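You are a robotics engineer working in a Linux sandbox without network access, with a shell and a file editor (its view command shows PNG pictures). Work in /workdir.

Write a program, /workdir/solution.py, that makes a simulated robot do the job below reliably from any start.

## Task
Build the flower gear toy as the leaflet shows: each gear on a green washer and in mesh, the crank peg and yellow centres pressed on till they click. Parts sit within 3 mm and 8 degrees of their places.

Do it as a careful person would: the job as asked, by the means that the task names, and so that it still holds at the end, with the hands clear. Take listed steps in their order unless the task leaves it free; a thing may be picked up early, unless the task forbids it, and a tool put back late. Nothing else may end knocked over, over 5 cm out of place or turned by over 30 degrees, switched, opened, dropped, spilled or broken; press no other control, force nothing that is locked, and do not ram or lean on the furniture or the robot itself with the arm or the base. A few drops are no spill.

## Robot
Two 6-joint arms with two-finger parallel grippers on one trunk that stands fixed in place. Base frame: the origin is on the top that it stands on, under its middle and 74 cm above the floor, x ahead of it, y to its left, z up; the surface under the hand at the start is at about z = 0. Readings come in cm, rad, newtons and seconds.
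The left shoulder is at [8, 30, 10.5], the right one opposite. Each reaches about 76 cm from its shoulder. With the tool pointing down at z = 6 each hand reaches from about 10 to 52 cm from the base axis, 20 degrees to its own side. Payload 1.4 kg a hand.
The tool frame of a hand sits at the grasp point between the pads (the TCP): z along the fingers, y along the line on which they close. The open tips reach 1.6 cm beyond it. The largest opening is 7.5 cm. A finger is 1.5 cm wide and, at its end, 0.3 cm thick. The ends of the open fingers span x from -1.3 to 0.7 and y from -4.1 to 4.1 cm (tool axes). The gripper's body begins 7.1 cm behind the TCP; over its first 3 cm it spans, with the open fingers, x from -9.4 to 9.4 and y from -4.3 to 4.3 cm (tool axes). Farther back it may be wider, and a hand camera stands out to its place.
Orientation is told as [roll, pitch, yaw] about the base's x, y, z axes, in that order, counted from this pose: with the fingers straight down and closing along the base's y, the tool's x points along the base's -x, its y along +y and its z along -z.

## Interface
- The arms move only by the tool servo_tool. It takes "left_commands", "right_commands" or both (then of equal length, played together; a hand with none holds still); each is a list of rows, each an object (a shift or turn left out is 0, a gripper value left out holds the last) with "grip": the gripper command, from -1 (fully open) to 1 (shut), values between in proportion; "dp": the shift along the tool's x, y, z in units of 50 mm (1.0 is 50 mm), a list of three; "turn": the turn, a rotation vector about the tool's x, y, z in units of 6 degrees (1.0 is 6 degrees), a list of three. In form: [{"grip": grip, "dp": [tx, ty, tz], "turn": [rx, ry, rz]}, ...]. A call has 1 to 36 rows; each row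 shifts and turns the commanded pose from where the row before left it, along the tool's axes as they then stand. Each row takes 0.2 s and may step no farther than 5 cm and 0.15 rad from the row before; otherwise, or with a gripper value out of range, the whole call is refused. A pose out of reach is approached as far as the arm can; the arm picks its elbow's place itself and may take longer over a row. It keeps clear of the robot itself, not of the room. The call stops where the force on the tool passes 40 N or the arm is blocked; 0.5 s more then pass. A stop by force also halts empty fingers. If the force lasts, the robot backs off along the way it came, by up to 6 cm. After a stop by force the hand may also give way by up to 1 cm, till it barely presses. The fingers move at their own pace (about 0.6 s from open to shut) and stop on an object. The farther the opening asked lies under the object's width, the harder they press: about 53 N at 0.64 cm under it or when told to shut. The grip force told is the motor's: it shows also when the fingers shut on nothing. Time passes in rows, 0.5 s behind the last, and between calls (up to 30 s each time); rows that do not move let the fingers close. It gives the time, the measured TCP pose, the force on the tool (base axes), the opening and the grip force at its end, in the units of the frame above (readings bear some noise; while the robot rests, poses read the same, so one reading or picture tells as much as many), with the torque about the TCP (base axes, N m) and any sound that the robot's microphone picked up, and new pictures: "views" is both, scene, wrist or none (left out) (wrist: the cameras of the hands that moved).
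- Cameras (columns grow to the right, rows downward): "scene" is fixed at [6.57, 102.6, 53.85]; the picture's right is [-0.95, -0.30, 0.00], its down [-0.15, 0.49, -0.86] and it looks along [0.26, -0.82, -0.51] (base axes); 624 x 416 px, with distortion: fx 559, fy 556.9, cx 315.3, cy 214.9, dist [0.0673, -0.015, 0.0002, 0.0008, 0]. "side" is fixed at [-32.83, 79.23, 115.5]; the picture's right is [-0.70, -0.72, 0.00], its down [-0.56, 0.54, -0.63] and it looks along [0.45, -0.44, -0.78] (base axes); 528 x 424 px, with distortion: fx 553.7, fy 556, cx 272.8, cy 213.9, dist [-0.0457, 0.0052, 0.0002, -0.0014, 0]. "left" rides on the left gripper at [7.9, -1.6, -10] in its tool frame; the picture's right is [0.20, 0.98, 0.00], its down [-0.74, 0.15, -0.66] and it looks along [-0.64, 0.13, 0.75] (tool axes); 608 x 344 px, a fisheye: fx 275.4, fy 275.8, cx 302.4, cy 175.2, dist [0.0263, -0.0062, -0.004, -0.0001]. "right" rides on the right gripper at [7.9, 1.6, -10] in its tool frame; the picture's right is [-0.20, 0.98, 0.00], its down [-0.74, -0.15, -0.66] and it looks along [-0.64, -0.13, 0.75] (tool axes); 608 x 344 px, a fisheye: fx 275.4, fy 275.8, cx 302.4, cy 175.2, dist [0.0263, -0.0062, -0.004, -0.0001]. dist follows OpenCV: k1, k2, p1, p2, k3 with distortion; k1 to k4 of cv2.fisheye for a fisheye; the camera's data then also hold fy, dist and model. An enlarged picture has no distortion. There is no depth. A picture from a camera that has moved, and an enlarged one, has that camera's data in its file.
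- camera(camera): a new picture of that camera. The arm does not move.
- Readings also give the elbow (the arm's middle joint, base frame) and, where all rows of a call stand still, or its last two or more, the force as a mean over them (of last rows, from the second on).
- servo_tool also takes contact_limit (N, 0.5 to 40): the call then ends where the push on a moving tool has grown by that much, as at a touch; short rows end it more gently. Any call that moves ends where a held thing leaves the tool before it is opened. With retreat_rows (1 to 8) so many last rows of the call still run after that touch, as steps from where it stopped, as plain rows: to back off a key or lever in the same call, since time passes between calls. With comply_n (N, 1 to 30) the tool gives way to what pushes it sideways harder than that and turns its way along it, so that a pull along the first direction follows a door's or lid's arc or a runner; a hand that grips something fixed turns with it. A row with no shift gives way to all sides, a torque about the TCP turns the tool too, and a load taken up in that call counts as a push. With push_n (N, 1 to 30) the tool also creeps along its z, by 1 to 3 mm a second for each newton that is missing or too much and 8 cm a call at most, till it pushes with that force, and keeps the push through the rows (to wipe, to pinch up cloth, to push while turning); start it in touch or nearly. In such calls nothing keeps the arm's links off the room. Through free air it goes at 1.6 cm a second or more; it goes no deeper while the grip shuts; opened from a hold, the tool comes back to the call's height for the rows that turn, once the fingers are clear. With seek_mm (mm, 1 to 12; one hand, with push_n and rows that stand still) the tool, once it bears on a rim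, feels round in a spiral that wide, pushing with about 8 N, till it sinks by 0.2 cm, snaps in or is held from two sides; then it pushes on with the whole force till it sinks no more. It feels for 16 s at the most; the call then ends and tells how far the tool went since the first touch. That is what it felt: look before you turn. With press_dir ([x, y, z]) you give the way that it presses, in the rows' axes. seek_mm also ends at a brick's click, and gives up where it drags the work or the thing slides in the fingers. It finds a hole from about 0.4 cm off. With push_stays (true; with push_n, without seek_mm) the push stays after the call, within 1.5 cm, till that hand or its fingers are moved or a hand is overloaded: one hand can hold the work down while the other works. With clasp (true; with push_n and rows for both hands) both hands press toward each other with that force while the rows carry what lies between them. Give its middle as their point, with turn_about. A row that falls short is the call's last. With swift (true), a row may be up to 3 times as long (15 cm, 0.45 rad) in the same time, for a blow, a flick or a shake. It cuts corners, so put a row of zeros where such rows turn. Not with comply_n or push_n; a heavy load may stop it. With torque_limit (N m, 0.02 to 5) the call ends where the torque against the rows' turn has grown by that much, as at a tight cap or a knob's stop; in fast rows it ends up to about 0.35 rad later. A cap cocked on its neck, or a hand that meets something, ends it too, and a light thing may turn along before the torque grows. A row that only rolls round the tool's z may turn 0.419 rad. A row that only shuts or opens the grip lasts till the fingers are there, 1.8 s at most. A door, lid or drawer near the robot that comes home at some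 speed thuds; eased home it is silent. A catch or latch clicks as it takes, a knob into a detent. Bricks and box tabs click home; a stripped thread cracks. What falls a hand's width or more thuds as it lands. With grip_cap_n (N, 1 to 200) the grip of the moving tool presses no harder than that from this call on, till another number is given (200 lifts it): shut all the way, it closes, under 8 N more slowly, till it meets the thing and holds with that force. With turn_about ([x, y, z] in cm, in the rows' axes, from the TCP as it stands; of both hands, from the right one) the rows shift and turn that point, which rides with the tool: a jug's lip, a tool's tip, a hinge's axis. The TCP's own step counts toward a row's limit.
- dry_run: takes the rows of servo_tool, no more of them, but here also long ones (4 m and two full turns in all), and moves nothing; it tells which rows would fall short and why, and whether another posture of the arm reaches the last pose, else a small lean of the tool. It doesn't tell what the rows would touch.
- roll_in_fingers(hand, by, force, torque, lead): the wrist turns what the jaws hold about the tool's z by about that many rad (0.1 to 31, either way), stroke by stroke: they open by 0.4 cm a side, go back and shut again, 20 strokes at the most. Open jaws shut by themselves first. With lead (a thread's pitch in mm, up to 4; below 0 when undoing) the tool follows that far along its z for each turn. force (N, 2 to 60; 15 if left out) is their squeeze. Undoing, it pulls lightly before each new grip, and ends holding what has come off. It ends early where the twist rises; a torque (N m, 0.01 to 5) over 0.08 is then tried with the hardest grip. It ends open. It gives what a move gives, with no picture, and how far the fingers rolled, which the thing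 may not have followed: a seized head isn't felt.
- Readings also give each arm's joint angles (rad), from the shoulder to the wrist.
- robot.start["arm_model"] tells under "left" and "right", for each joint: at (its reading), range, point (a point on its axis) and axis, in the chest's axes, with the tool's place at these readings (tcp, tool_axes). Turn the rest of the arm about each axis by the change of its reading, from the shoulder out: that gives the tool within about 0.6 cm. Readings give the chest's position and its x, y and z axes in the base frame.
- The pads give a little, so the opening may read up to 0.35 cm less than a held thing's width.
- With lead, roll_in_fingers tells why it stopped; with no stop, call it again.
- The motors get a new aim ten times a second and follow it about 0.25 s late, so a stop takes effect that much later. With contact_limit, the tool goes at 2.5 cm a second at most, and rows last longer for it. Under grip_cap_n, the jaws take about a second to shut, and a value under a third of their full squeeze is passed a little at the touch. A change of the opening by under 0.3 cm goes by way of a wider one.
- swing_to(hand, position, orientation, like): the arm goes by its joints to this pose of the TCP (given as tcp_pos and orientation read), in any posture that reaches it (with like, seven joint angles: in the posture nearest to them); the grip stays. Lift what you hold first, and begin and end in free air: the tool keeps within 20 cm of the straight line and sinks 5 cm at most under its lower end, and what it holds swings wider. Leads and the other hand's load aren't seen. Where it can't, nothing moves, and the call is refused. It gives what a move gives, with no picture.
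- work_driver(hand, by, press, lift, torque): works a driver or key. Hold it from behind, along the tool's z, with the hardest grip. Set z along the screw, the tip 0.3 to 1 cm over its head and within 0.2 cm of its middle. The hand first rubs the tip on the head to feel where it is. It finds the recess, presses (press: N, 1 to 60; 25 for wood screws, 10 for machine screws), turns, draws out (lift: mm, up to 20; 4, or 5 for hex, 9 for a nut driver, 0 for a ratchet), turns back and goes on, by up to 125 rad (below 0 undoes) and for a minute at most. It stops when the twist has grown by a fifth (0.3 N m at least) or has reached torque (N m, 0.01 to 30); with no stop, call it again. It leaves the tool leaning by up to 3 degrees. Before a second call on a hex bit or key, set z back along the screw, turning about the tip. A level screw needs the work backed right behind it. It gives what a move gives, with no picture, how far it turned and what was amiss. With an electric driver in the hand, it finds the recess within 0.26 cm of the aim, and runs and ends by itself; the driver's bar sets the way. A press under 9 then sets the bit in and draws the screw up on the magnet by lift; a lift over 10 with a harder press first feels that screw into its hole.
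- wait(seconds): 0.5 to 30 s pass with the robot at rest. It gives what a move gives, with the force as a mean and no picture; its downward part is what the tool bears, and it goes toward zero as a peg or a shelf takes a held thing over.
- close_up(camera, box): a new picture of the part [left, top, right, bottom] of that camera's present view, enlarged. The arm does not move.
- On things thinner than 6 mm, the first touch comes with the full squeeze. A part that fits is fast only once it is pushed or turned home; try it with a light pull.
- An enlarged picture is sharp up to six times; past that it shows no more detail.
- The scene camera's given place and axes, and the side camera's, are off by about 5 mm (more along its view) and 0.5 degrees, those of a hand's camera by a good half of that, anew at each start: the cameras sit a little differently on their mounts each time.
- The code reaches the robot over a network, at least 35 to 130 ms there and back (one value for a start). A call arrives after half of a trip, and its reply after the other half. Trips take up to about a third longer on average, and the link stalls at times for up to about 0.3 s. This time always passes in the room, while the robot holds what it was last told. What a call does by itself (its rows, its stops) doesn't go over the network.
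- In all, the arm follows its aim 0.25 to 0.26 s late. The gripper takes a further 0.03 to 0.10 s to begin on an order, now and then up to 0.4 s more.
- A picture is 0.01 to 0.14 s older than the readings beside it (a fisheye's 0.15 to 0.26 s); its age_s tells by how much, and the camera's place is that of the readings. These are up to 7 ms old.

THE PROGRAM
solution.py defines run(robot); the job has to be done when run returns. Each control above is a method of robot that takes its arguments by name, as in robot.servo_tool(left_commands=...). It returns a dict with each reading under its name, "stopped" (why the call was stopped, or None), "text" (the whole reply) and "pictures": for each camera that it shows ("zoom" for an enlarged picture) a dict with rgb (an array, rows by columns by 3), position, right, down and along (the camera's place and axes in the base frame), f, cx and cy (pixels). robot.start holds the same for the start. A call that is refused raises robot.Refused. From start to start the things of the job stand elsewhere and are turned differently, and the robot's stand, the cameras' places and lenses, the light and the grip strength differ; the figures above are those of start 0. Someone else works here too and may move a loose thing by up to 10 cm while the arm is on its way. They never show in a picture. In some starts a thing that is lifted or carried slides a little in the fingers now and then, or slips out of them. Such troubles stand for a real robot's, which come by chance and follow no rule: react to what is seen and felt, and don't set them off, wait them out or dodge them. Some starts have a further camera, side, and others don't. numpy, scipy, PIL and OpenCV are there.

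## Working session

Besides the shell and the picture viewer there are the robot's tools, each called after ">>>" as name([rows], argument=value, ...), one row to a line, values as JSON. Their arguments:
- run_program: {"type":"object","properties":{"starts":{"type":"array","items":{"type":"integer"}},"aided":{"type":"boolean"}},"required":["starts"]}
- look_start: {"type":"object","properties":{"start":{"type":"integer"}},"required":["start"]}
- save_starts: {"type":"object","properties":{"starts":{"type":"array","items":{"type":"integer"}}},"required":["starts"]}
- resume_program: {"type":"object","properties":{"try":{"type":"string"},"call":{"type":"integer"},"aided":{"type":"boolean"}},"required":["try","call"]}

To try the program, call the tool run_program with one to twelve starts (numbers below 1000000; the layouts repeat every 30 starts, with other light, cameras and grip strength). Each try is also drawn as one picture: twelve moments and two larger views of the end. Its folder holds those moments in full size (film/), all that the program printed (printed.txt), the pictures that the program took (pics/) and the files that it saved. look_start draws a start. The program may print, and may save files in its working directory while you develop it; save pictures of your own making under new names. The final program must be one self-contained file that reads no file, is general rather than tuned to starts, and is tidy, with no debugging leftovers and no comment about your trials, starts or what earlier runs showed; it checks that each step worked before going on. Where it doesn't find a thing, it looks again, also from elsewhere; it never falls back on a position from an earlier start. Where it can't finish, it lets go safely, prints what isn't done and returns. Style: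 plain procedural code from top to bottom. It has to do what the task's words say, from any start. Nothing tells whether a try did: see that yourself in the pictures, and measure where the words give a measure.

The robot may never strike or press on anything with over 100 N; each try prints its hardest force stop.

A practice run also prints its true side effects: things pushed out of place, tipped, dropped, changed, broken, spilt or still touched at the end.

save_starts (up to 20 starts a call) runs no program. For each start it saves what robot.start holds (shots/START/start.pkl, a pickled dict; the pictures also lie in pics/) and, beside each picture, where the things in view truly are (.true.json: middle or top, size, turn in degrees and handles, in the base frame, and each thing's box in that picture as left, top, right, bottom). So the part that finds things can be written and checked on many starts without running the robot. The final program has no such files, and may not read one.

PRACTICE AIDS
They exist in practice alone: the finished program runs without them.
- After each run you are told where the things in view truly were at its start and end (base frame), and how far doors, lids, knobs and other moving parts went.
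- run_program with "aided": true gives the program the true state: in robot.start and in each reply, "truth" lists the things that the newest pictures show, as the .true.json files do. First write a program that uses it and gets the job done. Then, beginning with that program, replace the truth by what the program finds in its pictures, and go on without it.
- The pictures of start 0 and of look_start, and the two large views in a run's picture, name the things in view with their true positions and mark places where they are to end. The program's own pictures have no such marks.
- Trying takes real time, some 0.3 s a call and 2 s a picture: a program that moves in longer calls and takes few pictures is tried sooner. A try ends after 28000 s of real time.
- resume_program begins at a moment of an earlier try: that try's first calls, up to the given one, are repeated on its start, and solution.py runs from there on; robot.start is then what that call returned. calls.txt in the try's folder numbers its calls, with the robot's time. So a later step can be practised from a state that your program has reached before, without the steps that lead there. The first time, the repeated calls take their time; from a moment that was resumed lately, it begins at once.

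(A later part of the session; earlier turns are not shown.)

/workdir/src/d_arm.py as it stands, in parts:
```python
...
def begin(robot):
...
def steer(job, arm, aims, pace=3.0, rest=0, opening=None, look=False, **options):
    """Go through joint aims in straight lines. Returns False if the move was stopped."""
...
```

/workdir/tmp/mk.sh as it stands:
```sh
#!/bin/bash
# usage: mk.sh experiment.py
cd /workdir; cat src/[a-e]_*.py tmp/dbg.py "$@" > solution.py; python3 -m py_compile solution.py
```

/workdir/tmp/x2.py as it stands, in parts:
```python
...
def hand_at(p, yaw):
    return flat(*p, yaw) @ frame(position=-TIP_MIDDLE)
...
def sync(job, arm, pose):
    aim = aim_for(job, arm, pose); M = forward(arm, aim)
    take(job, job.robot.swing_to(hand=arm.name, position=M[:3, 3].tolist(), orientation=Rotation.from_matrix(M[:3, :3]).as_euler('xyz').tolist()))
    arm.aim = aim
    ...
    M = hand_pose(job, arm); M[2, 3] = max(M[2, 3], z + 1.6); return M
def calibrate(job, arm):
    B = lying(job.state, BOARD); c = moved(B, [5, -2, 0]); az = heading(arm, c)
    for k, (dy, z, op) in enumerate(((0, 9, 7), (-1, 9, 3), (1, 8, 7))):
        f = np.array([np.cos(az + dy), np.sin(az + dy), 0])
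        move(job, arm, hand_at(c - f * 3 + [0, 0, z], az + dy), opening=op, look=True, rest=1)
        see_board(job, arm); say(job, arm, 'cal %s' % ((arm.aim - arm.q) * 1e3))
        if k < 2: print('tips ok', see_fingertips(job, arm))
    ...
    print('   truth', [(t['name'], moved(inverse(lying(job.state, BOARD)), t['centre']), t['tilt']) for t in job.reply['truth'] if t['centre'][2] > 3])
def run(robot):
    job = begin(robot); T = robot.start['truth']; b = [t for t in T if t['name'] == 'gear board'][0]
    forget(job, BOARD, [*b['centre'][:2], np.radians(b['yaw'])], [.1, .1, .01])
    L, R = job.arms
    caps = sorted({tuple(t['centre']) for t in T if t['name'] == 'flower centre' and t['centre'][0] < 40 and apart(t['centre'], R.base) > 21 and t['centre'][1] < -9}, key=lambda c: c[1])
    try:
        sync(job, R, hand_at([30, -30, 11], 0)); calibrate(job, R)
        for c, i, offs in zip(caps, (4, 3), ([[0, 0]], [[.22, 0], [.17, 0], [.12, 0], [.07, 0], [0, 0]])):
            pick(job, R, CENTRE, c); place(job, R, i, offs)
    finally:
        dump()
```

>>> run_program(starts=[9,22,4,3], aided=true)

```text
start 9: the program ran to its end; ended at 120 s after 67 calls; force stops 0; side effects: none; picture: runs/017_start9/film.png
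truly, at the start (base frame, cm): gear board middle [32.0, 6.0, 2.9], turned -90.0 degrees; leaf washer middle [17.3, 10.9, 0.5], turned 120.0 degrees; petal gear middle [22.3, 41.2, 1.0], turned 146.0 degrees; leaf washer middle [29.9, -19.8, 0.5], turned 112.0 degrees; petal gear middle [7.0, 11.1, 1.0], turned -15.0 degrees; leaf washer middle [43.0, -17.6, 0.5], turned 119.0 degrees; petal gear middle [44.1, -2.9, 1.0], turned 96.0 degrees; leaf washer middle [45.4, 11.7, 0.5], turned 138.0 degrees; petal gear middle [13.8, 22.7, 1.0], turned 151.0 degrees; leaf washer middle [20.2, -22.2, 0.5], turned 121.0 degrees; petal gear middle [39.7, 29.2, 1.0], turned -26.0 degrees; flower centre middle [15.7, -2.3, 0.6], turned 35.0 degrees; flower centre middle [23.4, -10.3, 0.6], turned 24.0 degrees; flower centre middle [38.7, -11.9, 0.6], turned -23.0 degrees; flower centre middle [31.0, -28.0, 0.6], turned -70.0 degrees; crank peg middle [16.1, 3.5, 1.7], turned -6.0 degrees
truly, at the end (base frame, cm): gear board middle [32.0, 6.0, 2.9], turned -90.0 degrees; leaf washer middle [17.3, 10.9, 0.5], turned 120.0 degrees; petal gear middle [22.3, 41.2, 1.0], turned 146.0 degrees; leaf washer middle [29.9, -19.8, 0.5], turned 112.0 degrees; petal gear middle [7.0, 11.1, 1.0], turned -15.0 degrees; leaf washer middle [43.0, -17.6, 0.5], turned 119.0 degrees; petal gear middle [44.1, -2.9, 1.0], turned 96.0 degrees; leaf washer middle [45.4, 11.7, 0.5], turned 138.0 degrees; petal gear middle [13.8, 22.7, 1.0], turned 151.0 degrees; leaf washer middle [20.2, -22.2, 0.5], turned 121.0 degrees; petal gear middle [39.7, 29.2, 1.0], turned -26.0 degrees; flower centre middle [15.7, -2.3, 0.6], turned 35.0 degrees; flower centre middle [23.4, -10.3, 0.6], turned 24.0 degrees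; flower centre middle [36.2, -1.8, 2.9], turned -10.0 degrees; flower centre middle [31.5, -2.0, 5.8], turned -20.0 degrees; crank peg middle [16.1, 3.5, 1.7], turned -6.0 degrees
lt 2.6 94.4 w 1.87 F [-0.85, -0.92, 0.3]  
  #26 sight board len 93.0 share 0.79 noise 0.20 d [-1.14  0.05  0.48] [0.03 0.13 0.02]
seen err [26.63 -4.22] z 5.73 tilt 2.8 94.4 w 1.87 F [-0.85, -0.92, 0.3]  
    lag [  72.2  107.2 -171.1   63.4   24.3    5. ] res [  32.2   67.2 -131.1   23.4    3.    -3.5]
  #27 sight board len 92.7 share 0.79 noise 0.20 d [ 0.95 -0.12 -0.03] [-0.04 -0.18 -0.08]
align err [24.52 -2.98] z 5.94 tilt 2.2 96.8 w 1.87 F [-0.85, -1.01, 0.15]  
    lag [  76.6  107.2 -170.4   65.2   20.5    6.8] res [  36.6   67.2 -130.4   25.2   -3.8    1.8]
align err [25.23 -2.43] z 5.95 tilt 2.2 98.9 w 1.87 F [-0.02, -0.01, 0.77]  
down err [24.41 -2.73] z 5.72 tilt 2.4 100.5 w 1.87 F [0.15, -0.39, 0.54]  
  #28 sight board len 92.5 share 0.79 noise 0.20 d [-0.55  0.05  1.03] [ 0.02  0.13 -0.02]
seen err [24.82 -2.73] z 5.63 tilt 2.5 100.5 w 1.87 F [0.15, -0.39, 0.54]  
    lag [  75.3  103.9 -182.2   65.7   20.8    3.6] res [  35.3   63.9 -142.2   25.7    0.3   -3.1]
  #29 sight board len 92.5 share 0.79 noise 0.20 d [ 0.46 -0.86  0.2 ] [-0.12 -0.08  0.12]
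align err [26.51 -3.29] z 5.58 tilt 2.9 102.8 w 1.87 F [0.35, -0.01, -0.17]  
    lag [ 114.6  102.5 -174.    64.    40.3    8.2] res [  74.6   62.5 -134.    24.    19.6    4.6]
align err [39.74 10.48] z 5.72 tilt 3.0 104.5 w 1.87 F [-1.6, -1.5, -0.9]  
down err [38.67  6.98] z 5.24 tilt 3.1 106.1 w 1.87 F [3.02, 2.53, 1.06]  
  #30 sight board len 94.5 share 0.80 noise 0.20 d [-0.34 -0.1   0.72] [-0.01  0.12 -0.05]
seen err [38.89  7.13] z 5.19 tilt 3.2 106.1 w 1.87 F [3.02, 2.53, 1.06]  
press 4.6 err [37.72  6.64] z 4.52 tilt 2.8 107.8 w 1.87 F [1.63, 1.85, 0.94]  
press 4.0 err [37.48  6.77] z 3.97 tilt 2.8 109.2 w 1.87 F [2.84, 2.79, 0.85]  
press 3.0 err [38.15  6.98] z 3.08 tilt 2.8 110.8 w 1.87 F [1.85, 1.28, 0.45]  
press 2.0 err [37.16  7.94] z 2.39 tilt 2.2 112.5 w 1.87 F [3.27, 3.64, 2.26]  
press 1.0 err [36.31  7.74] z 2.38 tilt 1.3 113.7 w 1.87 F [3.48, 2.84, 1.9]  
  #31 sight board len 97.5 share 0.80 noise 0.20 d [-0.39  0.21  0.39] [ 0.06  0.06 -0.13]
seen err [36.6  7.7] z 2.35 tilt 1.4 114.7 w 1.87 F [2.6, 2.07, 1.17]  
  #32 sight yellow len 2.0 share 0.25 noise 1.01 d [-0.38  0.51  0.13] [ 2.38 -0.91  0.26]
   in hand zoom [ 0.12  0.13 -1.59] [  2.48  -0.92 -25.58] loose [ 0.07  0.13 -1.55]
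pull err [44.37 20.94] z 5.95 tilt 1.3 116.8 w 1.87 F [-1.48, -1.09, -0.91]  
opened 118.4 w 3.37 F [1.05, 1.5, 0.12]  
   truth [('flower centre', array([ 8.29, -0.86,  5.8 ]), 0)]

start 22: the program ran to its end; ended at 125 s after 70 calls; force stops 0; side effects: none; picture: runs/017_start22/film.png
truly, at the start (base frame, cm): gear board middle [31.0, 8.6, 2.9], turned -86.0 degrees; leaf washer middle [46.5, 13.1, 0.5], turned -153.0 degrees; petal gear middle [28.2, 32.3, 1.0], turned 72.0 degrees; leaf washer middle [26.7, -16.3, 0.5], turned -23.0 degrees; petal gear middle [17.4, 25.3, 1.0], turned -118.0 degrees; leaf washer middle [44.9, -2.8, 0.5], turned 125.0 degrees; petal gear middle [24.3, 49.3, 1.0], turned 106.0 degrees; leaf washer middle [9.0, -2.9, 0.5], turned 16.0 degrees; petal gear middle [42.4, 30.8, 1.0], turned 27.0 degrees; leaf washer middle [45.9, -19.1, 0.5], turned -156.0 degrees; petal gear middle [9.1, 45.2, 1.0], turned -36.0 degrees; flower centre middle [36.3, -18.2, 0.6], turned 150.0 degrees; flower centre middle [28.5, -9.8, 0.6], turned -5.0 degrees; flower centre middle [11.4, -18.2, 0.6], turned 92.0 degrees; flower centre middle [20.4, -11.0, 0.6], turned -33.0 degrees; flower centre middle [19.5, -5.0, 0.6], turned 89.0 degrees
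truly, at the end (base frame, cm): gear board middle [31.0, 8.6, 2.9], turned -87.0 degrees; leaf washer middle [46.5, 13.1, 0.5], turned -153.0 degrees; petal gear middle [28.2, 32.3, 1.0], turned 72.0 degrees; leaf washer middle [26.7, -16.3, 0.5], turned -23.0 degrees; petal gear middle [17.4, 25.3, 1.0], turned -118.0 degrees; leaf washer middle [44.9, -2.8, 0.5], turned 125.0 degrees; petal gear middle [24.3, 49.3, 1.0], turned 106.0 degrees; leaf washer middle [9.0, -2.9, 0.5], turned 16.0 degrees; petal gear middle [42.4, 30.8, 1.0], turned 27.0 degrees; leaf washer middle [45.9, -19.1, 0.5], turned -156.0 degrees; petal gear middle [9.1, 45.2, 1.0], turned -36.0 degrees; flower centre middle [31.0, 0.6, 5.8], turned 170.0 degrees; flower centre middle [28.5, -9.8, 0.6], turned -5.0 degrees; flower centre middle [11.4, -18.2, 0.6], turned 92.0 degrees; flower centre middle [29.4, 5.5, 3.2], turned 14.0 degrees; flower centre middle [19.5, -5.0, 0.6], turned 89.0 degrees
-0.89 -0.42  0.31] [ 0.    0.1  -0.02]
seen err [ 33.82 -25.86] z 6.31 tilt 3.0 99.8 w 1.88 F [4.2, 2.46, 8.61]  
    lag [  11.5  289.1 -501.5  195.4   42.4   16.6] res [  -0.1  249.1 -461.5  155.4    2.4   -3.8]
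  #29 sight board len 92.5 share 0.80 noise 0.20 d [ 0.72 -0.48  0.19] [-0.12 -0.08  0.04]
align err [ 32.04 -28.07] z 6.33 tilt 3.0 101.9 w 1.88 F [-1.14, -3.41, 1.45]  
    lag [  10.6  286.  -497.6  194.6   45.4   20.3] res [  -0.9  246.  -457.6  154.6    5.4    3.7]
align err [ 32.27 -28.17] z 6.32 tilt 3.2 104.0 w 1.88 F [-0.14, -2.15, 1.94]  
down err [ 32.04 -27.94] z 6.23 tilt 3.2 105.6 w 1.88 F [-0.37, -1.6, 4.83]  
  #30 sight board len 93.2 share 0.80 noise 0.20 d [-0.05 -0.26 -1.01] [-0.1  -0.1  -0.07]
seen err [ 32.17 -27.71] z 6.31 tilt 3.1 105.6 w 1.88 F [-0.37, -1.6, 4.83]  
    lag [  10.6  296.5 -514.4  203.    47.    17.4] res [   0.   256.5 -474.4  163.     7.    -2.9]
  #31 sight board len 92.7 share 0.80 noise 0.20 d [-0.17 -0.17  0.65] [0.02 0.05 0.14]
align err [ 32.43 -27.49] z 6.32 tilt 3.1 107.7 w 1.88 F [0.43, -1.86, 2.48]  
    lag [  10.7  294.  -513.   201.7   45.1   17.3] res [   0.1  254.  -473.   161.7    5.1   -0.1]
align err [ 32.   -27.93] z 6.32 tilt 3.2 109.8 w 1.88 F [1.39, -0.23, 3.43]  
down err [ 31.81 -28.14] z 6.27 tilt 3.2 111.4 w 1.88 F [1.73, 0.68, 7.13]  
  #32 sight board len 92.7 share 0.80 noise 0.20 d [-0.23 -0.12 -0.36] [-0.08  0.02 -0.05]
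seen err [ 32.02 -28.04] z 6.31 tilt 3.2 111.4 w 1.88 F [1.73, 0.68, 7.13]  
press 4.6 err [ 32.3  -28.47] z 6.25 tilt 2.9 113.0 w 1.88 F [2.24, 2.09, 9.97]  
press 4.0 err [ 31.56 -29.05] z 6.25 tilt 2.5 114.5 w 1.88 F [3.73, 3.01, 13.28]  
press 3.0 err [ 31.67 -29.3 ] z 6.23 tilt 1.7 115.9 w 1.88 F [3.81, 3.33, 17.33]  
press 2.0 err [ 31.76 -29.48] z 6.23 tilt 1.0 117.3 w 1.88 F [2.82, 1.32, 19.31]  
press 1.0 err [ 31.75 -29.55] z 6.16 tilt 0.5 118.7 w 1.88 F [2.0, 1.68, 22.68]  
  #33 sight board len 93.0 share 0.80 noise 0.20 d [-0.04 -1.23 -1.87] [-0.23 -0.09  0.11]
seen err [ 31.88 -28.69] z 6.32 tilt 0.3 119.7 w 1.88 F [1.66, 1.36, 22.54]  
  #34 sight yellow len 2.5 share 0.32 noise 0.23 d [ 0.09  0.05 -0.09] [-0.04 -0.3  -0.28]
   in hand zoom [-0.04  0.06 -1.63] [ -0.38   0.81 -53.48] loose [-0.04  0.06 -1.63]
pull err [ 32.28 -26.88] z 6.49 tilt 2.1 121.8 w 1.88 F [-4.05, -5.05, -0.83]  
opened 123.4 w 3.36 F [-2.56, -2.74, 0.8]  
   truth [('flower centre', array([ 8.29, -0.72,  5.8 ]), 0), ('flower centre', array([ 3.27, -1.92,  3.2 ]), 90)]

start 4: the program ran to its end; ended at 121 s after 66 calls; force stops 0; side effects: none; picture: runs/017_start4/film.png
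truly, at the start (base frame, cm): gear board middle [32.0, 6.0, 2.9], turned -90.0 degrees; leaf washer middle [16.8, -0.9, 0.5], turned -60.0 degrees; petal gear middle [26.8, 46.1, 1.0], turned -119.0 degrees; leaf washer middle [29.2, -19.7, 0.5], turned -74.0 degrees; petal gear middle [15.8, 10.3, 1.0], turned -28.0 degrees; leaf washer middle [47.6, -18.0, 0.5], turned -143.0 degrees; petal gear middle [44.3, 24.1, 1.0], turned 172.0 degrees; leaf washer middle [32.1, -32.7, 0.5], turned 141.0 degrees; petal gear middle [46.4, 8.9, 1.0], turned 168.0 degrees; leaf washer middle [6.9, -15.1, 0.5], turned 154.0 degrees; petal gear middle [19.6, 28.1, 1.0], turned 46.0 degrees; flower centre middle [34.3, -26.0, 0.6], turned 149.0 degrees; flower centre middle [42.1, -0.4, 0.6], turned -68.0 degrees; flower centre middle [39.1, -16.7, 0.6], turned -129.0 degrees; flower centre middle [45.9, -10.6, 0.6], turned 10.0 degrees; flower centre middle [29.9, -13.0, 0.6], turned 129.0 degrees
truly, at the end (base frame, cm): gear board middle [31.9, 6.0, 2.9], turned -90.0 degrees; leaf washer middle [16.8, -0.9, 0.5], turned -60.0 degrees; petal gear middle [26.8, 46.1, 1.0], turned -119.0 degrees; leaf washer middle [29.2, -19.7, 0.5], turned -74.0 degrees; petal gear middle [15.8, 10.3, 1.0], turned -28.0 degrees; leaf washer middle [47.6, -18.0, 0.5], turned -143.0 degrees; petal gear middle [44.3, 24.1, 1.0], turned 172.0 degrees; leaf washer middle [32.1, -32.7, 0.5], turned 141.0 degrees; petal gear middle [46.4, 8.9, 1.0], turned 168.0 degrees; leaf washer middle [6.9, -15.1, 0.5], turned 154.0 degrees; petal gear middle [19.6, 28.1, 1.0], turned 46.0 degrees; flower centre middle [31.5, -2.0, 5.9], turned -171.0 degrees; flower centre middle [42.1, -0.4, 0.6],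 turned -68.0 degrees; flower centre middle [34.0, 2.4, 5.8], turned -108.0 degrees; flower centre middle [45.9, -10.6, 0.6], turned 10.0 degrees; flower centre middle [29.9, -13.0, 0.6], turned 129.0 degrees
  
  #28 sight board len 86.0 share 0.73 noise 0.20 d [ 0.19  0.4  -0.51] [-0.04 -0.02 -0.07]
seen err [ 2.22 -4.72] z 5.73 tilt 0.5 94.8 w 1.78 F [2.19, 2.51, 3.02]  
    lag [ 21.6   1.4  39.1 -61.5  24.8  26.7] res [ -4.2   4.4  21.5 -21.5  -2.    3.5]
  #29 sight board len 80.6 share 0.69 noise 0.20 d [ 0.49 -0.74 -0.29] [-0.11 -0.1   0.07]
align err [-0.66 -1.52] z 6.74 tilt 0.4 97.0 w 1.78 F [1.1, 1.46, 0.58]  
    lag [ 27.1   5.4  20.3 -46.6  23.8  22.7] res [  5.5   4.1 -18.8  -6.6  -1.   -4. ]
align err [ 6.65 -2.24] z 5.79 tilt 1.3 99.1 w 1.78 F [3.85, 3.65, 3.46]  
down err [ 5.48 -3.44] z 5.73 tilt 0.9 100.7 w 1.78 F [2.42, 1.85, 4.49]  
  #30 sight board len 85.8 share 0.73 noise 0.20 d [-0.55 -0.14  0.1 ] [ 0.02  0.08 -0.01]
seen err [ 5.94 -3.29] z 5.72 tilt 1.0 100.7 w 1.78 F [2.42, 1.85, 4.49]  
    lag [ 23.4   3.6  10.9 -45.2  23.1  22.2] res [-3.7 -1.9 -9.4 -5.2 -0.8 -0.5]
  #31 sight board len 84.7 share 0.72 noise 0.20 d [ 0.11 -0.56 -0.45] [-0.08 -0.09 -0.04]
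align err [ 1.46 -3.2 ] z 5.78 tilt 0.8 102.8 w 1.78 F [1.8, 1.65, 0.59]  
    lag [ 24.3   2.2  26.3 -60.7  21.2  18.8] res [  0.9  -1.4  15.4 -20.7  -1.9  -3.5]
align err [ 1.61 -1.29] z 6.34 tilt 0.4 105.0 w 1.78 F [-0.06, -0.86, -0.62]  
down err [ 0.83 -0.31] z 5.20 tilt 0.2 106.8 w 1.78 F [-0.38, -2.27, -0.93]  {'heard': 'snap'}
  #32 sight board len 84.3 share 0.71 noise 0.20 d [ 0.59 -0.18  0.41] [-0.04 -0.04  0.03]
seen err [ 0.31 -0.18] z 5.16 tilt 0.2 106.8 w 1.78 F [-0.38, -2.27, -0.93]  {'heard': 'snap'}
press 4.6 err [ 0.09 -0.  ] z 5.15 tilt 0.1 108.5 w 1.78 F [4.46, 3.75, 5.13]  
press 4.0 err [-0.11  0.16] z 5.12 tilt 0.6 109.9 w 1.78 F [4.58, 4.52, 7.27]  
press 3.0 err [-0.17  0.19] z 5.01 tilt 1.6 111.5 w 1.78 F [4.13, 3.88, 10.53]  
press 2.0 err [-0.17 -0.09] z 5.01 tilt 2.3 113.2 w 1.78 F [2.79, 3.44, 13.19]  
press 1.0 err [-0.3   0.02] z 4.88 tilt 3.2 114.6 w 1.78 F [2.59, 1.88, 14.81]  
  #33 sight board len 83.6 share 0.70 noise 0.20 d [-0.44  0.04 -2.47] [-0.14 -0.11 -0.07]
seen err [-0.21  0.26] z 5.11 tilt 3.4 115.6 w 1.78 F [1.97, 1.37, 15.23]  
  #34 sight yellow len 2.2 share 0.27 noise 0.20 d [-0.09  0.12  0.03] [-1.06  1.57 -0.4 ]
   in hand zoom [ 0.25  0.03 -1.61] [ -0.5    3.   -26.48] loose [ 0.25  0.03 -1.62]
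pull err [3.07 1.33] z 5.31 tilt 1.0 117.7 w 1.78 F [-3.64, -2.56, -5.14]  
opened 119.8 w 3.38 F [-1.19, -1.33, -0.51]  
   truth [('flower centre', array([ 7.92, -0.55,  5.9 ]), 0), ('flower centre', array([3.55, 2.01, 5.8 ]), 0)]

start 3: the program ran to its end; ended at 59 s after 32 calls; force stops 0; side effects: none; picture: runs/017_start3/film.png
truly, at the start (base frame, cm): gear board middle [31.8, 2.6, 2.9], turned -91.0 degrees; leaf washer middle [44.5, 9.1, 0.5], turned -148.0 degrees; petal gear middle [40.7, 29.5, 1.0], turned 36.0 degrees; leaf washer middle [20.9, -14.7, 0.5], turned 151.0 degrees; petal gear middle [10.2, 10.6, 1.0], turned -82.0 degrees; leaf washer middle [28.5, -17.9, 0.5], turned 93.0 degrees; petal gear middle [31.6, 41.5, 1.0], turned -18.0 degrees; leaf washer middle [18.2, -3.0, 0.5], turned -147.0 degrees; petal gear middle [41.1, 20.5, 1.0], turned 7.0 degrees; leaf washer middle [43.4, -14.9, 0.5], turned 113.0 degrees; petal gear middle [29.3, 25.6, 1.0], turned 174.0 degrees; flower centre middle [45.4, -1.2, 0.6], turned 158.0 degrees; flower centre middle [20.4, 7.1, 0.6], turned 70.0 degrees; flower centre middle [45.8, -29.0, 0.6], turned -84.0 degrees; flower centre middle [30.3, -28.1, 0.6], turned -68.0 degrees; flower centre middle [16.5, -25.2, 0.6], turned 168.0 degrees
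truly, at the end (base frame, cm): gear board middle [31.8, 2.6, 2.9], turned -91.0 degrees; leaf washer middle [44.5, 9.1, 0.5], turned -148.0 degrees; petal gear middle [40.7, 29.5, 1.0], turned 36.0 degrees; leaf washer middle [20.9, -14.7, 0.5], turned 151.0 degrees; petal gear middle [10.2, 10.6, 1.0], turned -82.0 degrees; leaf washer middle [28.5, -17.9, 0.5], turned 93.0 degrees; petal gear middle [31.6, 41.5, 1.0], turned -18.0 degrees; leaf washer middle [18.2, -3.0, 0.5], turned -147.0 degrees; petal gear middle [41.1, 20.5, 1.0], turned 7.0 degrees; leaf washer middle [43.4, -14.9, 0.5], turned 113.0 degrees; petal gear middle [29.3, 25.6, 1.0], turned 174.0 degrees; flower centre middle [45.4, -1.2, 0.6], turned 158.0 degrees; flower centre middle [20.4, 7.1, 0.6], turned 70.0 degrees; flower centre middle [45.8, -29.0, 0.6], turned -84.0 degrees; flower centre middle [31.2, -5.4, 5.8], turned -21.0 degrees; flower centre middle [16.5, -25.2, 0.6], turned 168.0 degrees

  #7 sight yellow len 4.1 share 0.51 noise 0.70 d [-1.62  0.23 -0.  ] [-0.02  0.03  0.14]
   in hand fish [-0.16  0.03 -1.6 ] [ 0.31 -0.03 -2.84] loose [ 0.06 -0.03 -1.89]
  #8 sight yellow len 3.9 share 0.48 noise 0.63 d [-1.21  0.15 -0.01] [-0.07  0.26  3.96]
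   in hand zoom [-0.12  0.02 -1.6 ] [0.27 0.19 0.97] loose [-0.05  0.01 -1.69]
    lag [  3.2  19.5   6.7 -14.3   9.9   8.4] res [ 8.6  5.7 -0.2 -5.8 -0.9 -7.1]
  #9 sight board len 95.5 share 0.82 noise 0.25 d [ 1.97 -0.96 -2.81] [-0.4  -0.32 -0.14]
  #10 sight yellow len 2.7 share 0.33 noise 0.92 d [-0.39  0.28 -0.  ] [-0.    0.02  0.02]
   in hand fish [-0.15  0.05 -1.61] [0.25 0.24 0.97] loose [ 0.05 -0.03 -1.9 ]
  #11 sight yellow len 2.5 share 0.31 noise 1.96 d [ 0.04  0.36 -0.  ] [-0.05  0.02 -0.08]
   in hand zoom [-0.11  0.06 -1.61] [0.21 0.24 0.87] loose [ 0.06 -0.01 -1.87]
over err [1.34 1.85] z 6.74 tilt 0.5 38.3 w 1.83 F [-0.6, -0.62, 1.04]  
    lag [ 4.1 24.1  4.1 -6.2 10.7  9.8] res [ 0.8  4.6 -2.6  8.1  0.8  1.4]
  #12 sight board len 96.2 share 0.82 noise 0.28 d [-0.93 -0.95  0.25] [0.02 0.01 0.17]
align err [0.12 1.96] z 6.03 tilt 0.5 41.1 w 1.83 F [0.17, -0.37, 1.42]  
    lag [ 3.7 14.4  9.2 -5.8  7.6  9. ] res [-0.3 -9.6  5.1  0.4 -3.  -0.7]
align err [-1.2   0.16] z 5.77 tilt 0.3 43.3 w 1.83 F [-0.26, -0.87, 1.15]  
down err [-0.33 -0.77] z 5.13 tilt 0.4 44.9 w 1.83 F [2.79, 2.44, 5.16]  {'heard': 'snap'}
  #13 sight board len 96.2 share 0.81 noise 0.35 d [ 0.11 -0.49 -0.21] [ 0.01 -0.07  0.1 ]
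seen err [-0.39 -0.43] z 5.14 tilt 0.4 44.9 w 1.83 F [2.79, 2.44, 5.16]  {'heard': 'snap'}
press 4.6 err [-0.32 -0.57] z 5.09 tilt 0.4 46.6 w 1.79 F [3.5, 2.78, 8.32]  
press 4.0 err [-0.28 -0.68] z 5.01 tilt 0.3 47.9 w 1.79 F [3.13, 2.4, 11.42]  
press 3.0 err [-0.4  -0.64] z 4.95 tilt 1.1 49.3 w 1.78 F [2.51, 1.74, 14.49]  
press 2.0 err [-0.37 -0.71] z 4.88 tilt 1.5 50.7 w 1.78 F [2.24, 2.2, 19.03]  
press 1.0 err [-0.56 -0.58] z 4.80 tilt 2.3 52.1 w 1.79 F [1.37, 1.35, 23.19]  
  #14 sight board len 85.2 share 0.72 noise 0.34 d [ 0.46 -0.64 -3.36] [-0.32 -0.18  0.1 ]
seen err [-0.64 -0.54] z 5.07 tilt 2.6 53.1 w 1.78 F [1.52, 0.92, 23.12]  
  #15 sight yellow len 2.8 share 0.34 noise 0.20 d [ 0.5  -0.53 -0.5 ] [0.14 2.41 0.93]
   in hand zoom [-0.06  0.01 -1.65] [0.32 2.65 1.83] loose [-0.05  0.01 -1.66]
pull err [0.92 1.17] z 5.45 tilt 0.8 55.3 w 1.78 F [-3.59, -3.31, -4.91]  
opened 57.7 w 3.38 F [-0.07, 0.25, 0.22]  
   truth [('flower centre', array([ 8.05, -0.38,  5.8 ]), 0)]
```

```bash
cd /workdir; ls -la --time-style=full-iso runs/017*/{solution.py,printed.txt}
```

```text
-rw-r--r-- 1 agent agent 10356 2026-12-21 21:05:39.788511001 +0000 runs/017_start22/printed.txt
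-rw-r--r-- 1 agent agent 36942 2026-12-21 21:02:06.296886522 +0000 runs/017_start22/solution.py
-rw-r--r-- 1 agent agent  3975 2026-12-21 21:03:46.360507092 +0000 runs/017_start3/printed.txt
-rw-r--r-- 1 agent agent 36942 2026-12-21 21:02:08.291641823 +0000 runs/017_start3/solution.py
-rw-r--r-- 1 agent agent  9817 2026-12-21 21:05:34.908510833 +0000 runs/017_start4/printed.txt
-rw-r--r-- 1 agent agent 36942 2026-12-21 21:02:09.984376417 +0000 runs/017_start4/solution.py
-rw-r--r-- 1 agent agent  9550 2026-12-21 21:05:30.112510668 +0000 runs/017_start9/printed.txt
-rw-r--r-- 1 agent agent 36942 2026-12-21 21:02:05.169979375 +0000 runs/017_start9/solution.py
```

```bash
cd /workdir; for s in 9 22; do echo == $s; grep -v '#' runs/017_start$s/printed.txt | cut -c1-140 | head -56; done
```

```text
== 9
cal [ -0.05   9.54 -10.21  12.31  -3.85  10.53] 4.4 w 6.99 F [-2.28, -3.29, -1.46]  
tips ok True
cal [ -4.67 -14.33   3.54   3.73   1.15  -5.79] 8.0 w 3.01 F [2.33, 2.93, 0.72]  
tips ok True
cal [  1.63 -19.35   9.8  -11.49  11.98  12.01] 12.7 w 7.01 F [2.54, 3.19, 0.56]  
    lag [ -2.7  11.2   6.  -15.3   5.   12.5] res [-7.2 -0.8 -3.  -6.3 -3.   5.5]
   locate 0.7595725655555725 [ 30.6 -27.4]
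    lag [ -2.6   4.6  16.9 -16.4   8.2  10.2] res [ 0.1 -6.5 11.  -1.1  3.3 -2.2]
    lag [  0.4   7.9  18.5 -15.3   4.6   9.8] res [ 3.1  3.3  1.6  1.1 -3.6 -0.4]
   cmd 0.20 tip 0.08 23.6 w 4.39 F [0.27, 0.1, 1.36]  
   cmd -0.10 tip -0.13 24.8 w 4.39 F [-0.05, -0.39, 1.46]  
   cmd -0.40 tip -0.23 26.0 w 4.39 F [0.28, -0.55, 5.18]  
   cmd -0.70 tip -0.24 27.2 w 4.39 F [1.21, -0.21, 7.75]  
closed tip -0.24 31.0 w 1.86 F [1.18, -0.72, 7.46]  
closed 32.2 w 1.8 F [1.3, -0.96, 8.51]  
   grasp [ 0.17  0.18 -1.36] [ 0.6  -0.17  2.17]
lifted 34.3 w 1.8 F [-0.32, 0.0, -1.66]  
   in hand fish [ 0.29  0.08 -1.6 ] [ 0.58 -0.12  2.21] loose [ 0.36  0.05 -1.69]
   in hand zoom [ 0.34  0.06 -1.6 ] [0.5  0.29 7.33] loose [ 0.41  0.04 -1.69]
    lag [  5.3  14.2   2.5 -11.6   4.6   3.6] res [  4.9   6.3 -16.    3.7  -0.   -6.2]
   in hand fish [ 0.32  0.08 -1.62] [0.49 0.22 7.29] loose [ 0.51  0.01 -1.88]
   in hand zoom [ 0.36  0.01 -1.62] [0.28 0.52 6.52] loose [ 0.4   0.   -1.68]
over err [5.41 2.06] z 6.16 tilt 0.6 39.0 w 1.8 F [-0.23, -0.6, 0.45]  
    lag [ 3.3 18.3  3.2 -7.7  8.4  1.6] res [-2.   4.2  0.7  3.9  3.8 -2.1]
align err [-0.75  0.89] z 6.15 tilt 0.6 41.8 w 1.8 F [0.09, -0.73, 0.55]  
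    lag [ 3.  23.1  2.8 -9.6  8.2  3.7] res [-0.2  4.7 -0.4 -1.9 -0.2  2.1]
align err [ 0.04 -0.63] z 6.17 tilt 0.1 43.9 w 1.8 F [0.26, -0.4, 1.12]  
down err [ 0.39 -0.56] z 5.21 tilt 0.2 45.8 w 1.82 F [0.55, -0.62, 1.64]  {'heard': 'snap'}
seen err [ 0.19 -0.44] z 5.22 tilt 0.2 45.8 w 1.82 F [0.55, -0.62, 1.64]  {'heard': 'snap'}
press 4.6 err [ 0.09 -0.52] z 5.25 tilt 0.1 47.5 w 1.79 F [2.3, 1.82, 7.79]  
press 4.0 err [-0.05 -0.55] z 5.15 tilt 0.4 48.9 w 1.78 F [2.35, 1.36, 9.75]  
press 3.0 err [-0.01 -1.01] z 5.09 tilt 0.8 50.5 w 1.78 F [2.96, 2.36, 15.49]  
press 2.0 err [-0.15 -1.  ] z 5.04 tilt 1.8 52.2 w 1.78 F [1.28, 1.07, 18.71]  
press 1.0 err [-0.14 -0.4 ] z 5.06 tilt 2.2 53.8 w 1.78 F [1.36, 1.72, 23.19]  
seen err [-0.27  0.03] z 5.16 tilt 2.4 54.8 w 1.78 F [1.26, 1.2, 22.5]  
   in hand zoom [ 0.37  0.04 -1.68] [0.26 2.39 6.95] loose [ 0.39  0.04 -1.69]
pull err [ 0.5  -0.12] z 5.34 tilt 0.3 57.0 w 1.78 F [-3.84, -4.68, -4.37]  
opened 58.6 w 3.38 F [-2.21, -2.46, -1.36]  
   truth [('flower centre', array([ 8.06, -0.67,  5.8 ]), 0)]
    lag [  5.9  15.    6.3 -13.3   5.9   2.4] res [ 2.9 -8.   3.5 -3.7 -2.3 -1.3]
   locate 0.7824790477752686 [ 38.7 -11.6]
    lag [  5.    9.4  13.  -15.1   5.2   4.1] res [-0.9 -5.6  6.7 -1.8 -0.7  1.7]
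    lag [ 9.   8.7 -2.8 -0.8  9.5  0.6] res [  4.   -0.7 -15.8  14.3   4.3  -3.5]
   cmd 0.20 tip 0.22 68.8 w 4.4 F [-2.78, -1.67, -0.04]  
   cmd -0.10 tip 0.11 70.0 w 4.4 F [-2.42, -1.38, 0.41]  
   cmd -0.40 tip 0.10 71.2 w 4.4 F [-1.18, -0.97, 2.97]  
   cmd -0.70 tip 0.02 72.4 w 4.37 F [-1.81, -1.8, 3.71]  
closed tip 0.01 76.0 w 1.91 F [-0.58, -1.13, 3.03]  
closed 77.0 w 1.89 F [-0.57, -1.52, 3.68]  
   grasp [ 0.04 -0.1  -1.61] [  0.26  -0.04 -32.65]
lifted 79.1 w 1.89 F [0.64, 0.86, -1.09]  
   in hand fish [ 0.08  0.08 -1.6 ] [  0.24   0.   -30.38] loose [ 0.21  0.02 -1.77]
   in hand zoom [ 0.12  0.06 -1.6 ] [  0.2    0.09 -26.6 ] loose [ 0.21  0.04 -1.71]
    lag [  67.5  115.7 -170.9   55.     8.8    0.8] res [  58.5  127.7 -168.1   55.8   -0.7    0.2]
   in hand fish [ 0.09  0.08 -1.6 ] [  0.24   0.06 -26.55] loose [ 0.28 -0.   -1.86]
   in hand zoom [ 0.12  0.07 -1.6 ] [  0.34   0.56 -25.79] loose [ 0.21  0.04 -1.71]
== 22
cal [ 4.74 -1.15 13.93 -6.14 -1.85 10.57] 4.6 w 7.01 F [-2.49, -3.75, -1.59]  
tips ok True
cal [ -1.9  -17.88   8.91   0.95   4.42  -9.62] 8.1 w 3.0 F [1.6, 2.19, 0.59]  
tips ok True
cal [  4.52 -21.66  14.47 -11.58   6.04   8.89] 12.9 w 6.99 F [2.06, 2.61, 0.9]  
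    lag [  2.7  14.2   7.5 -15.5   7.5   7.6] res [-1.8  2.2 -1.5 -6.5 -0.5  0.6]
   locate 0.7486371397972107 [ 36.2 -17.7]
    lag [ 2.1 12.4  7.6 -9.1 11.3  8.8] res [-0.6 -1.8  0.   6.4  3.7  1.2]
    lag [ 3.8 15.7  7.9 -7.5  4.1  7.2] res [ 1.7  3.3  0.3  1.6 -7.2 -1.6]
   cmd 0.20 tip 0.11 23.5 w 4.4 F [0.69, -0.06, 1.35]  
   cmd -0.10 tip -0.14 24.7 w 4.4 F [0.2, 0.0, 1.32]  
   cmd -0.40 tip -0.14 25.9 w 4.4 F [0.27, -0.2, 4.15]  
   cmd -0.70 tip -0.14 27.1 w 4.4 F [0.68, -0.16, 6.07]  
closed tip -0.20 30.3 w 1.94 F [-0.28, -0.58, 5.4]  
closed 31.3 w 1.89 F [-1.07, -0.84, 5.05]  
   grasp [ 0.15  0.06 -1.39] [  0.3   -0.28 -24.61]
lifted 33.4 w 1.89 F [1.0, 0.46, -1.18]  
   in hand fish [ 0.22  0.07 -1.6 ] [  0.28  -0.25 -24.78] loose [ 0.31  0.03 -1.73]
   in hand zoom [ 0.26  0.07 -1.6 ] [  0.51   0.58 -25.11] loose [ 0.27  0.06 -1.62]
    lag [  4.1 -22.6  12.4 -12.5   6.2   6. ] res [  0.3 -10.6   4.5  -5.    2.1  -1.2]
   in hand fish [ 0.23  0.07 -1.63] [  0.48   0.63 -25.16] loose [ 0.33  0.03 -1.77]
   in hand zoom [ 0.28  0.06 -1.63] [  0.46   0.6  -25.35] loose [ 0.28  0.06 -1.62]
over err [2.15 2.01] z 5.96 tilt 0.7 37.7 w 1.89 F [3.58, 3.17, 0.98]  
    lag [  6.9 -21.9   8.5 -10.6   5.7   5.1] res [ 2.8  0.7 -4.   2.  -0.5 -0.9]
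align err [ 0.88 -0.  ] z 5.89 tilt 0.2 40.4 w 1.89 F [2.55, 1.95, 0.31]  
    lag [  2.8 -21.7  12.2 -12.9   7.3   7.4] res [-4.   0.2  3.7 -2.3  1.6  2.3]
align err [-1.32 -0.88] z 6.11 tilt 0.1 42.5 w 1.89 F [2.11, 2.29, 0.42]  
down err [-0.87 -1.15] z 5.12 tilt 0.1 45.1 w 1.89 F [-0.93, -1.38, 1.91]  {'heard': 'snap'}
seen err [-0.46 -0.1 ] z 5.14 tilt 0.3 45.1 w 1.89 F [-0.93, -1.38, 1.91]  {'heard': 'snap'}
press 4.6 err [-0.7  -0.12] z 5.10 tilt 0.4 46.9 w 1.89 F [2.73, 2.87, 7.52]  
press 4.0 err [-0.56 -0.47] z 5.07 tilt 0.6 48.3 w 1.88 F [2.36, 3.02, 9.04]  
press 3.0 err [-0.77 -0.46] z 5.01 tilt 1.1 49.9 w 1.85 F [2.53, 2.88, 14.42]  
press 2.0 err [-1.11 -0.88] z 4.98 tilt 2.0 51.5 w 1.84 F [1.4, 1.16, 16.61]  
press 1.0 err [-0.65 -0.96] z 4.92 tilt 2.5 53.1 w 1.84 F [2.13, 1.9, 20.5]  
seen err [-0.95  0.13] z 5.08 tilt 2.8 54.1 w 1.84 F [1.67, 1.57, 20.06]  
   in hand zoom [ 0.27  0.07 -1.61] [  0.63   2.72 -24.89] loose [ 0.28  0.07 -1.62]
pull err [0.91 0.17] z 5.24 tilt 0.6 56.3 w 1.84 F [-3.65, -4.12, -3.56]  
opened 57.9 w 3.43 F [-2.41, -2.59, -1.71]  
   truth [('flower centre', array([ 8.05, -0.7 ,  5.8 ]), 0)]
    lag [  1.1   3.7  20.2 -24.6   8.8  13.9] res [ -1.7 -11.9   8.  -11.8   1.5   6.5]
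   locate 0.7516456842422485 [ 20.6 -11.4]
    lag [  3.1  15.7   8.5 -15.7   6.6   9.7] res [  2.   11.9 -11.6   9.   -2.2  -4.2]
    lag [  2.5   9.8   7.1 -12.4   9.4   8.8] res [-0.5 -5.9 -1.5  3.3  2.8 -0.9]
   cmd 0.20 tip 0.31 68.2 w 4.43 F [0.76, 0.24, 1.64]  
   cmd -0.10 tip -0.03 69.4 w 4.43 F [0.74, 0.28, 2.26]  
   cmd -0.40 tip -0.04 70.7 w 4.43 F [0.1, -0.1, 5.95]  
   cmd -0.70 tip -0.04 71.8 w 4.43 F [0.24, 0.03, 7.99]  
closed tip -0.04 75.2 w 1.92 F [1.0, 0.48, 8.09]  
closed 76.3 w 1.88 F [0.21, 0.12, 8.01]  
   grasp [-0.13  0.05 -1.56] [  0.11   0.17 -53.66]
lifted 78.3 w 1.88 F [-0.31, -0.09, -1.5]  
   in hand fish [-0.1   0.05 -1.6 ] [  0.09   0.19 -55.13] loose [ 0.02  0.03 -1.76]
   in hand zoom [-0.06  0.06 -1.6 ] [ -0.09   1.05 -53.09] loose [-0.05  0.06 -1.62]
    lag [  -3.9  263.7 -470.9  183.6    9.7    6.4] res [  -6.5  285.4 -477.9  196.     0.3   -2.4]
   in hand fish [-0.1   0.08 -1.59] [ -0.07   1.05 -52.99] loose [-0.    0.04 -1.75]
   in hand zoom [-0.06  0.07 -1.6 ] [ -0.18   1.07 -53.16] loose [-0.05  0.06 -1.61]
```

```bash
cd /workdir; for s in 4; do echo == $s; grep -v '#' runs/017_start$s/printed.txt | cut -c1-140 | head -76; done
```

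```text
== 4
cal [  1.94  20.45 -22.63  16.82 -10.85   9.54] 4.5 w 6.99 F [-2.23, -3.39, -1.48]  
tips ok True
cal [ -6.17 -18.95  13.52 -14.78  11.05  -8.21] 8.1 w 3.0 F [2.4, 3.24, 1.09]  
tips ok True
cal [  3.02 -21.5   14.69 -20.62   2.59   4.62] 12.9 w 6.98 F [2.84, 3.57, 1.09]  
    lag [ 4.3 13.3  0.1 -9.8  8.2  7.2] res [-0.2  1.3 -8.9 -0.8  0.2  0.2]
   locate 0.788690447807312 [ 34.  -25.9]
    lag [  7.8  15.2   7.4 -14.8   5.1   2.3] res [ 3.5  1.9  7.3 -5.1 -3.1 -4.9]
    lag [  7.6  13.8   7.4 -10.4   2.3  -2.5] res [-0.2 -1.5 -0.   4.4 -2.8 -4.7]
   cmd 0.20 tip 0.17 23.8 w 4.4 F [0.25, -0.39, 0.99]  
   cmd -0.10 tip -0.02 25.0 w 4.4 F [0.72, -0.63, 3.84]  
   cmd -0.40 tip -0.02 26.2 w 4.4 F [1.16, -0.57, 5.99]  
   cmd -0.70 tip -0.02 27.4 w 4.4 F [1.61, -0.14, 8.56]  
closed tip -0.04 31.2 w 1.93 F [0.8, -0.89, 7.75]  
closed 32.3 w 1.89 F [0.7, -0.54, 8.55]  
   grasp [-0.03  0.14 -1.56] [ 0.59  0.03 -8.61]
lifted 34.4 w 1.89 F [-0.19, -0.16, -1.7]  
   in hand fish [-0.01  0.05 -1.6 ] [ 0.57  0.08 -8.94] loose [ 0.1   0.01 -1.75]
   in hand zoom [ 0.03  0.05 -1.6 ] [  0.55   0.54 -13.36] loose [ 0.09  0.03 -1.68]
    lag [ 8.2 17.5 -0.7 -6.8  3.7  4.7] res [ 0.6  3.8 -8.1  3.6  1.4  7.2]
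   in hand fish [ 0.    0.06 -1.62] [  0.5    0.6  -13.35] loose [ 0.12  0.   -1.78]
   in hand zoom [ 0.04  0.04 -1.62] [  0.56   0.91 -12.67] loose [ 0.09  0.03 -1.68]
over err [1.32 1.59] z 6.29 tilt 0.2 38.9 w 1.89 F [-0.04, -0.13, 1.05]  
    lag [  7.1  14.3  11.8 -14.8   7.2   2.8] res [-1.1 -3.3 12.5 -8.   3.5 -1.9]
align err [-0.63  1.24] z 6.19 tilt 0.3 41.7 w 1.89 F [0.14, -0.19, 1.54]  
    lag [ 9.8 13.9  3.4 -9.2  4.5  2.6] res [ 2.8 -0.3 -8.4  5.6 -2.6 -0.3]
align err [ 0.99 -0.43] z 5.78 tilt 0.3 43.9 w 1.89 F [-0.11, 0.05, 0.9]  
down err [-0.57 -1.36] z 5.26 tilt 0.3 45.5 w 1.89 F [0.94, 0.36, 1.0]  
seen err [-0.32 -0.78] z 5.31 tilt 0.2 45.5 w 1.89 F [0.94, 0.36, 1.0]  
press 4.6 err [-0.64 -0.69] z 5.16 tilt 0.1 47.3 w 1.89 F [2.82, 1.85, 7.51]  {'heard': 'snap'}
seen err [-0.08 -0.42] z 5.17 tilt 0.3 48.3 w 1.89 F [2.59, 1.31, 6.93]  
   in hand zoom [ 0.08  0.03 -1.67] [  0.15   1.16 -14.75] loose [ 0.08  0.03 -1.67]
pull err [0.98 0.17] z 5.60 tilt 0.3 50.4 w 1.89 F [-2.52, -2.15, -4.71]  {'heard': 'pop'}
opened 52.3 w 3.38 F [-1.46, -1.49, -2.08]  
   truth [('flower centre', array([ 8.05, -0.66,  5.9 ]), 0)]
    lag [  4.1  17.3   3.8 -12.1   7.3   7.8] res [-5.7  3.4  0.4 -2.9  2.8  5.2]
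   locate 0.7654134631156921 [ 39.1 -16.8]
    lag [  5.8   8.7  15.3 -11.1   5.9   7.3] res [ 1.7 -8.7 11.5  1.  -1.4 -0.5]
    lag [ 5.4  2.3 16.9 -8.3  7.3  3.8] res [-0.4 -6.3  1.6  2.8  1.5 -3.5]
   cmd 0.20 tip 0.25 62.7 w 4.35 F [0.77, -0.21, 0.85]  
   cmd -0.10 tip 0.07 63.9 w 4.35 F [0.61, -0.15, 1.56]  
   cmd -0.40 tip -0.10 65.1 w 4.35 F [1.09, -0.26, 3.6]  
   cmd -0.70 tip -0.10 66.4 w 4.35 F [3.19, 0.61, 6.8]  
closed tip -0.25 70.0 w 1.83 F [1.98, 0.12, 5.37]  
closed 71.0 w 1.78 F [1.69, 0.24, 6.2]  
   grasp [ 0.22  0.15 -1.35] [  0.5   -0.15 -28.87]
lifted 73.1 w 1.78 F [-0.44, 0.1, -1.79]  
   in hand fish [ 0.22  0.07 -1.6 ] [  0.48  -0.12 -28.88] loose [ 0.3   0.04 -1.71]
   in hand zoom [ 0.25  0.05 -1.6 ] [  0.66   0.88 -26.48] loose [ 0.28  0.04 -1.64]
    lag [ 18.9   0.3  39.2 -45.    6.   22.6] res [ 13.6  12.3  22.3 -36.7  -1.3  18.8]
   in hand fish [ 0.22  0.07 -1.61] [  0.62   0.92 -26.5 ] loose [ 0.33  0.02 -1.78]
   in hand zoom [ 0.24  0.02 -1.61] [  0.26   1.14 -26.06] loose [ 0.27  0.01 -1.65]
over err [5.41 4.1 ] z 7.66 tilt 0.4 76.2 w 1.78 F [-4.5, -5.6, -1.7]  
    lag [ 26.7  -6.8  43.7 -64.9  19.6  19.7] res [  7.8  -7.    4.5 -24.9  13.6  -2.9]
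align err [10.25 -1.37] z 5.77 tilt 2.2 79.1 w 1.78 F [3.25, 2.93, 3.26]  
    lag [ 23.3  -4.7  22.7 -45.6  23.1  20.5] res [ -3.5   2.1 -17.3  -5.6   3.5   0.8]
align err [ 5.69 -4.2 ] z 5.75 tilt 1.2 81.2 w 1.78 F [3.43, 3.24, 1.67]  
down err [ 5.49 -3.45] z 5.69 tilt 0.7 82.8 w 1.78 F [2.72, 3.65, 4.11]  
seen err [ 5.44 -3.37] z 5.71 tilt 0.7 82.8 w 1.78 F [2.72, 3.65, 4.11]  
    lag [ 27.    6.4  10.4 -44.2  17.9  18. ] res [  3.7  11.  -12.3  -4.2  -5.2  -2.5]
align err [ 4.37 -1.44] z 6.18 tilt 0.4 85.0 w 1.78 F [2.66, 2.92, 1.23]  
    lag [ 25.6   8.8  17.1 -47.1  19.9  21.2] res [-1.3  2.5  6.7 -7.1  2.   3.2]
align err [ 1.71 -0.46] z 6.27 tilt 0.1 87.1 w 1.78 F [1.08, 0.82, 0.67]  
down err [ 1.54 -1.16] z 5.63 tilt 0.1 89.0 w 1.78 F [1.87, 1.7, 5.03]  
seen err [ 1.73 -0.88] z 5.71 tilt 0.1 89.0 w 1.78 F [1.87, 1.7, 5.03]  
    lag [ 33.1  -0.6  26.5 -49.   23.2  15.8] res [ 7.5 -9.4  9.4 -9.   3.3 -5.4]
align err [4.23 2.26] z 5.76 tilt 0.7 91.1 w 1.78 F [2.61, 2.24, 1.39]  
    lag [ 25.8  -3.1  17.6 -48.7  26.8  23.2] res [-7.3 -2.5 -8.8 -8.7  3.6  7.4]
align err [ 2.66 -4.98] z 5.75 tilt 1.2 93.2 w 1.78 F [3.94, 3.51, 2.58]  
down err [ 2.4  -4.36] z 5.68 tilt 0.5 94.8 w 1.78 F [2.19, 2.51, 3.02]  
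seen err [ 2.22 -4.72] z 5.73 tilt 0.5 94.8 w 1.78 F [2.19, 2.51, 3.02]  
    lag [ 21.6   1.4  39.1 -61.5  24.8  26.7] res [ -4.2   4.4  21.5 -21.5  -2.    3.5]
align err [-0.66 -1.52] z 6.74 tilt 0.4 97.0 w 1.78 F [1.1, 1.46, 0.58]  
    lag [ 27.1   5.4  20.3 -46.6  23.8  22.7] res [  5.5   4.1 -18.8  -6.6  -1.   -4. ]
align err [ 6.65 -2.24] z 5.79 tilt 1.3 99.1 w 1.78 F [3.85, 3.65, 3.46]  
down err [ 5.48 -3.44] z 5.73 tilt 0.9 100.7 w 1.78 F [2.42, 1.85, 4.49]  
```

```bash
cd /workdir; cat >> tmp/dbg.py <<'E'
_log = open('log.txt', 'w')
_print = print
def print(*a):
    _print(*a, file=_log, flush=True)
    if str(a[0]).startswith(('Not done', 'Done', '!!')): _print(*a)
E
python3 - <<'E'
s=open('/workdir/tmp/x2.py').read()
s=s[:s.index('def calibrate')]+'''
def run(robot):
    job = begin(robot); L, R = job.arms
    P = hand_at([36, -30, 7], 0)
    sync(job, R, P); q0 = R.aim.copy()
    def show(tag): print(tag, ((R.aim - q0) * 1e3).round(1), ((R.q - q0) * 1e3).round(1), ((R.aim - R.q) * 1e3).round(1))
    way = np.array([1, 1, 1, -1, 1, 1])
    for name, mid in (('jump', []), ('slow', [.4, .2, .1, .05]), ('rest', [.3, .3, .3])):
        for k in range(5):
            steer(job, R, [q0 - way * .04] * 3 + [q0 - way * .04 * m for m in mid] + [q0], rest=2); show(name)
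    steer(job, R, [], rest=10); show('wait')
    for k in range(1, 25):
        steer(job, R, [q0 + np.array([1, 0, 1.5, 0, 0, 0]) * k * 1e-3]); show('ramp13')
    a = R.aim.copy()
    for k in range(1, 20):
        steer(job, R, [a + np.array([0, 1.5, 0, -1.5, 1.5, 0]) * k * 1e-3]); show('ramp245')
'''
open('/workdir/tmp/x3.py','w').write(s)
E
bash tmp/mk.sh tmp/x3.py
```

```text
(no output)
```

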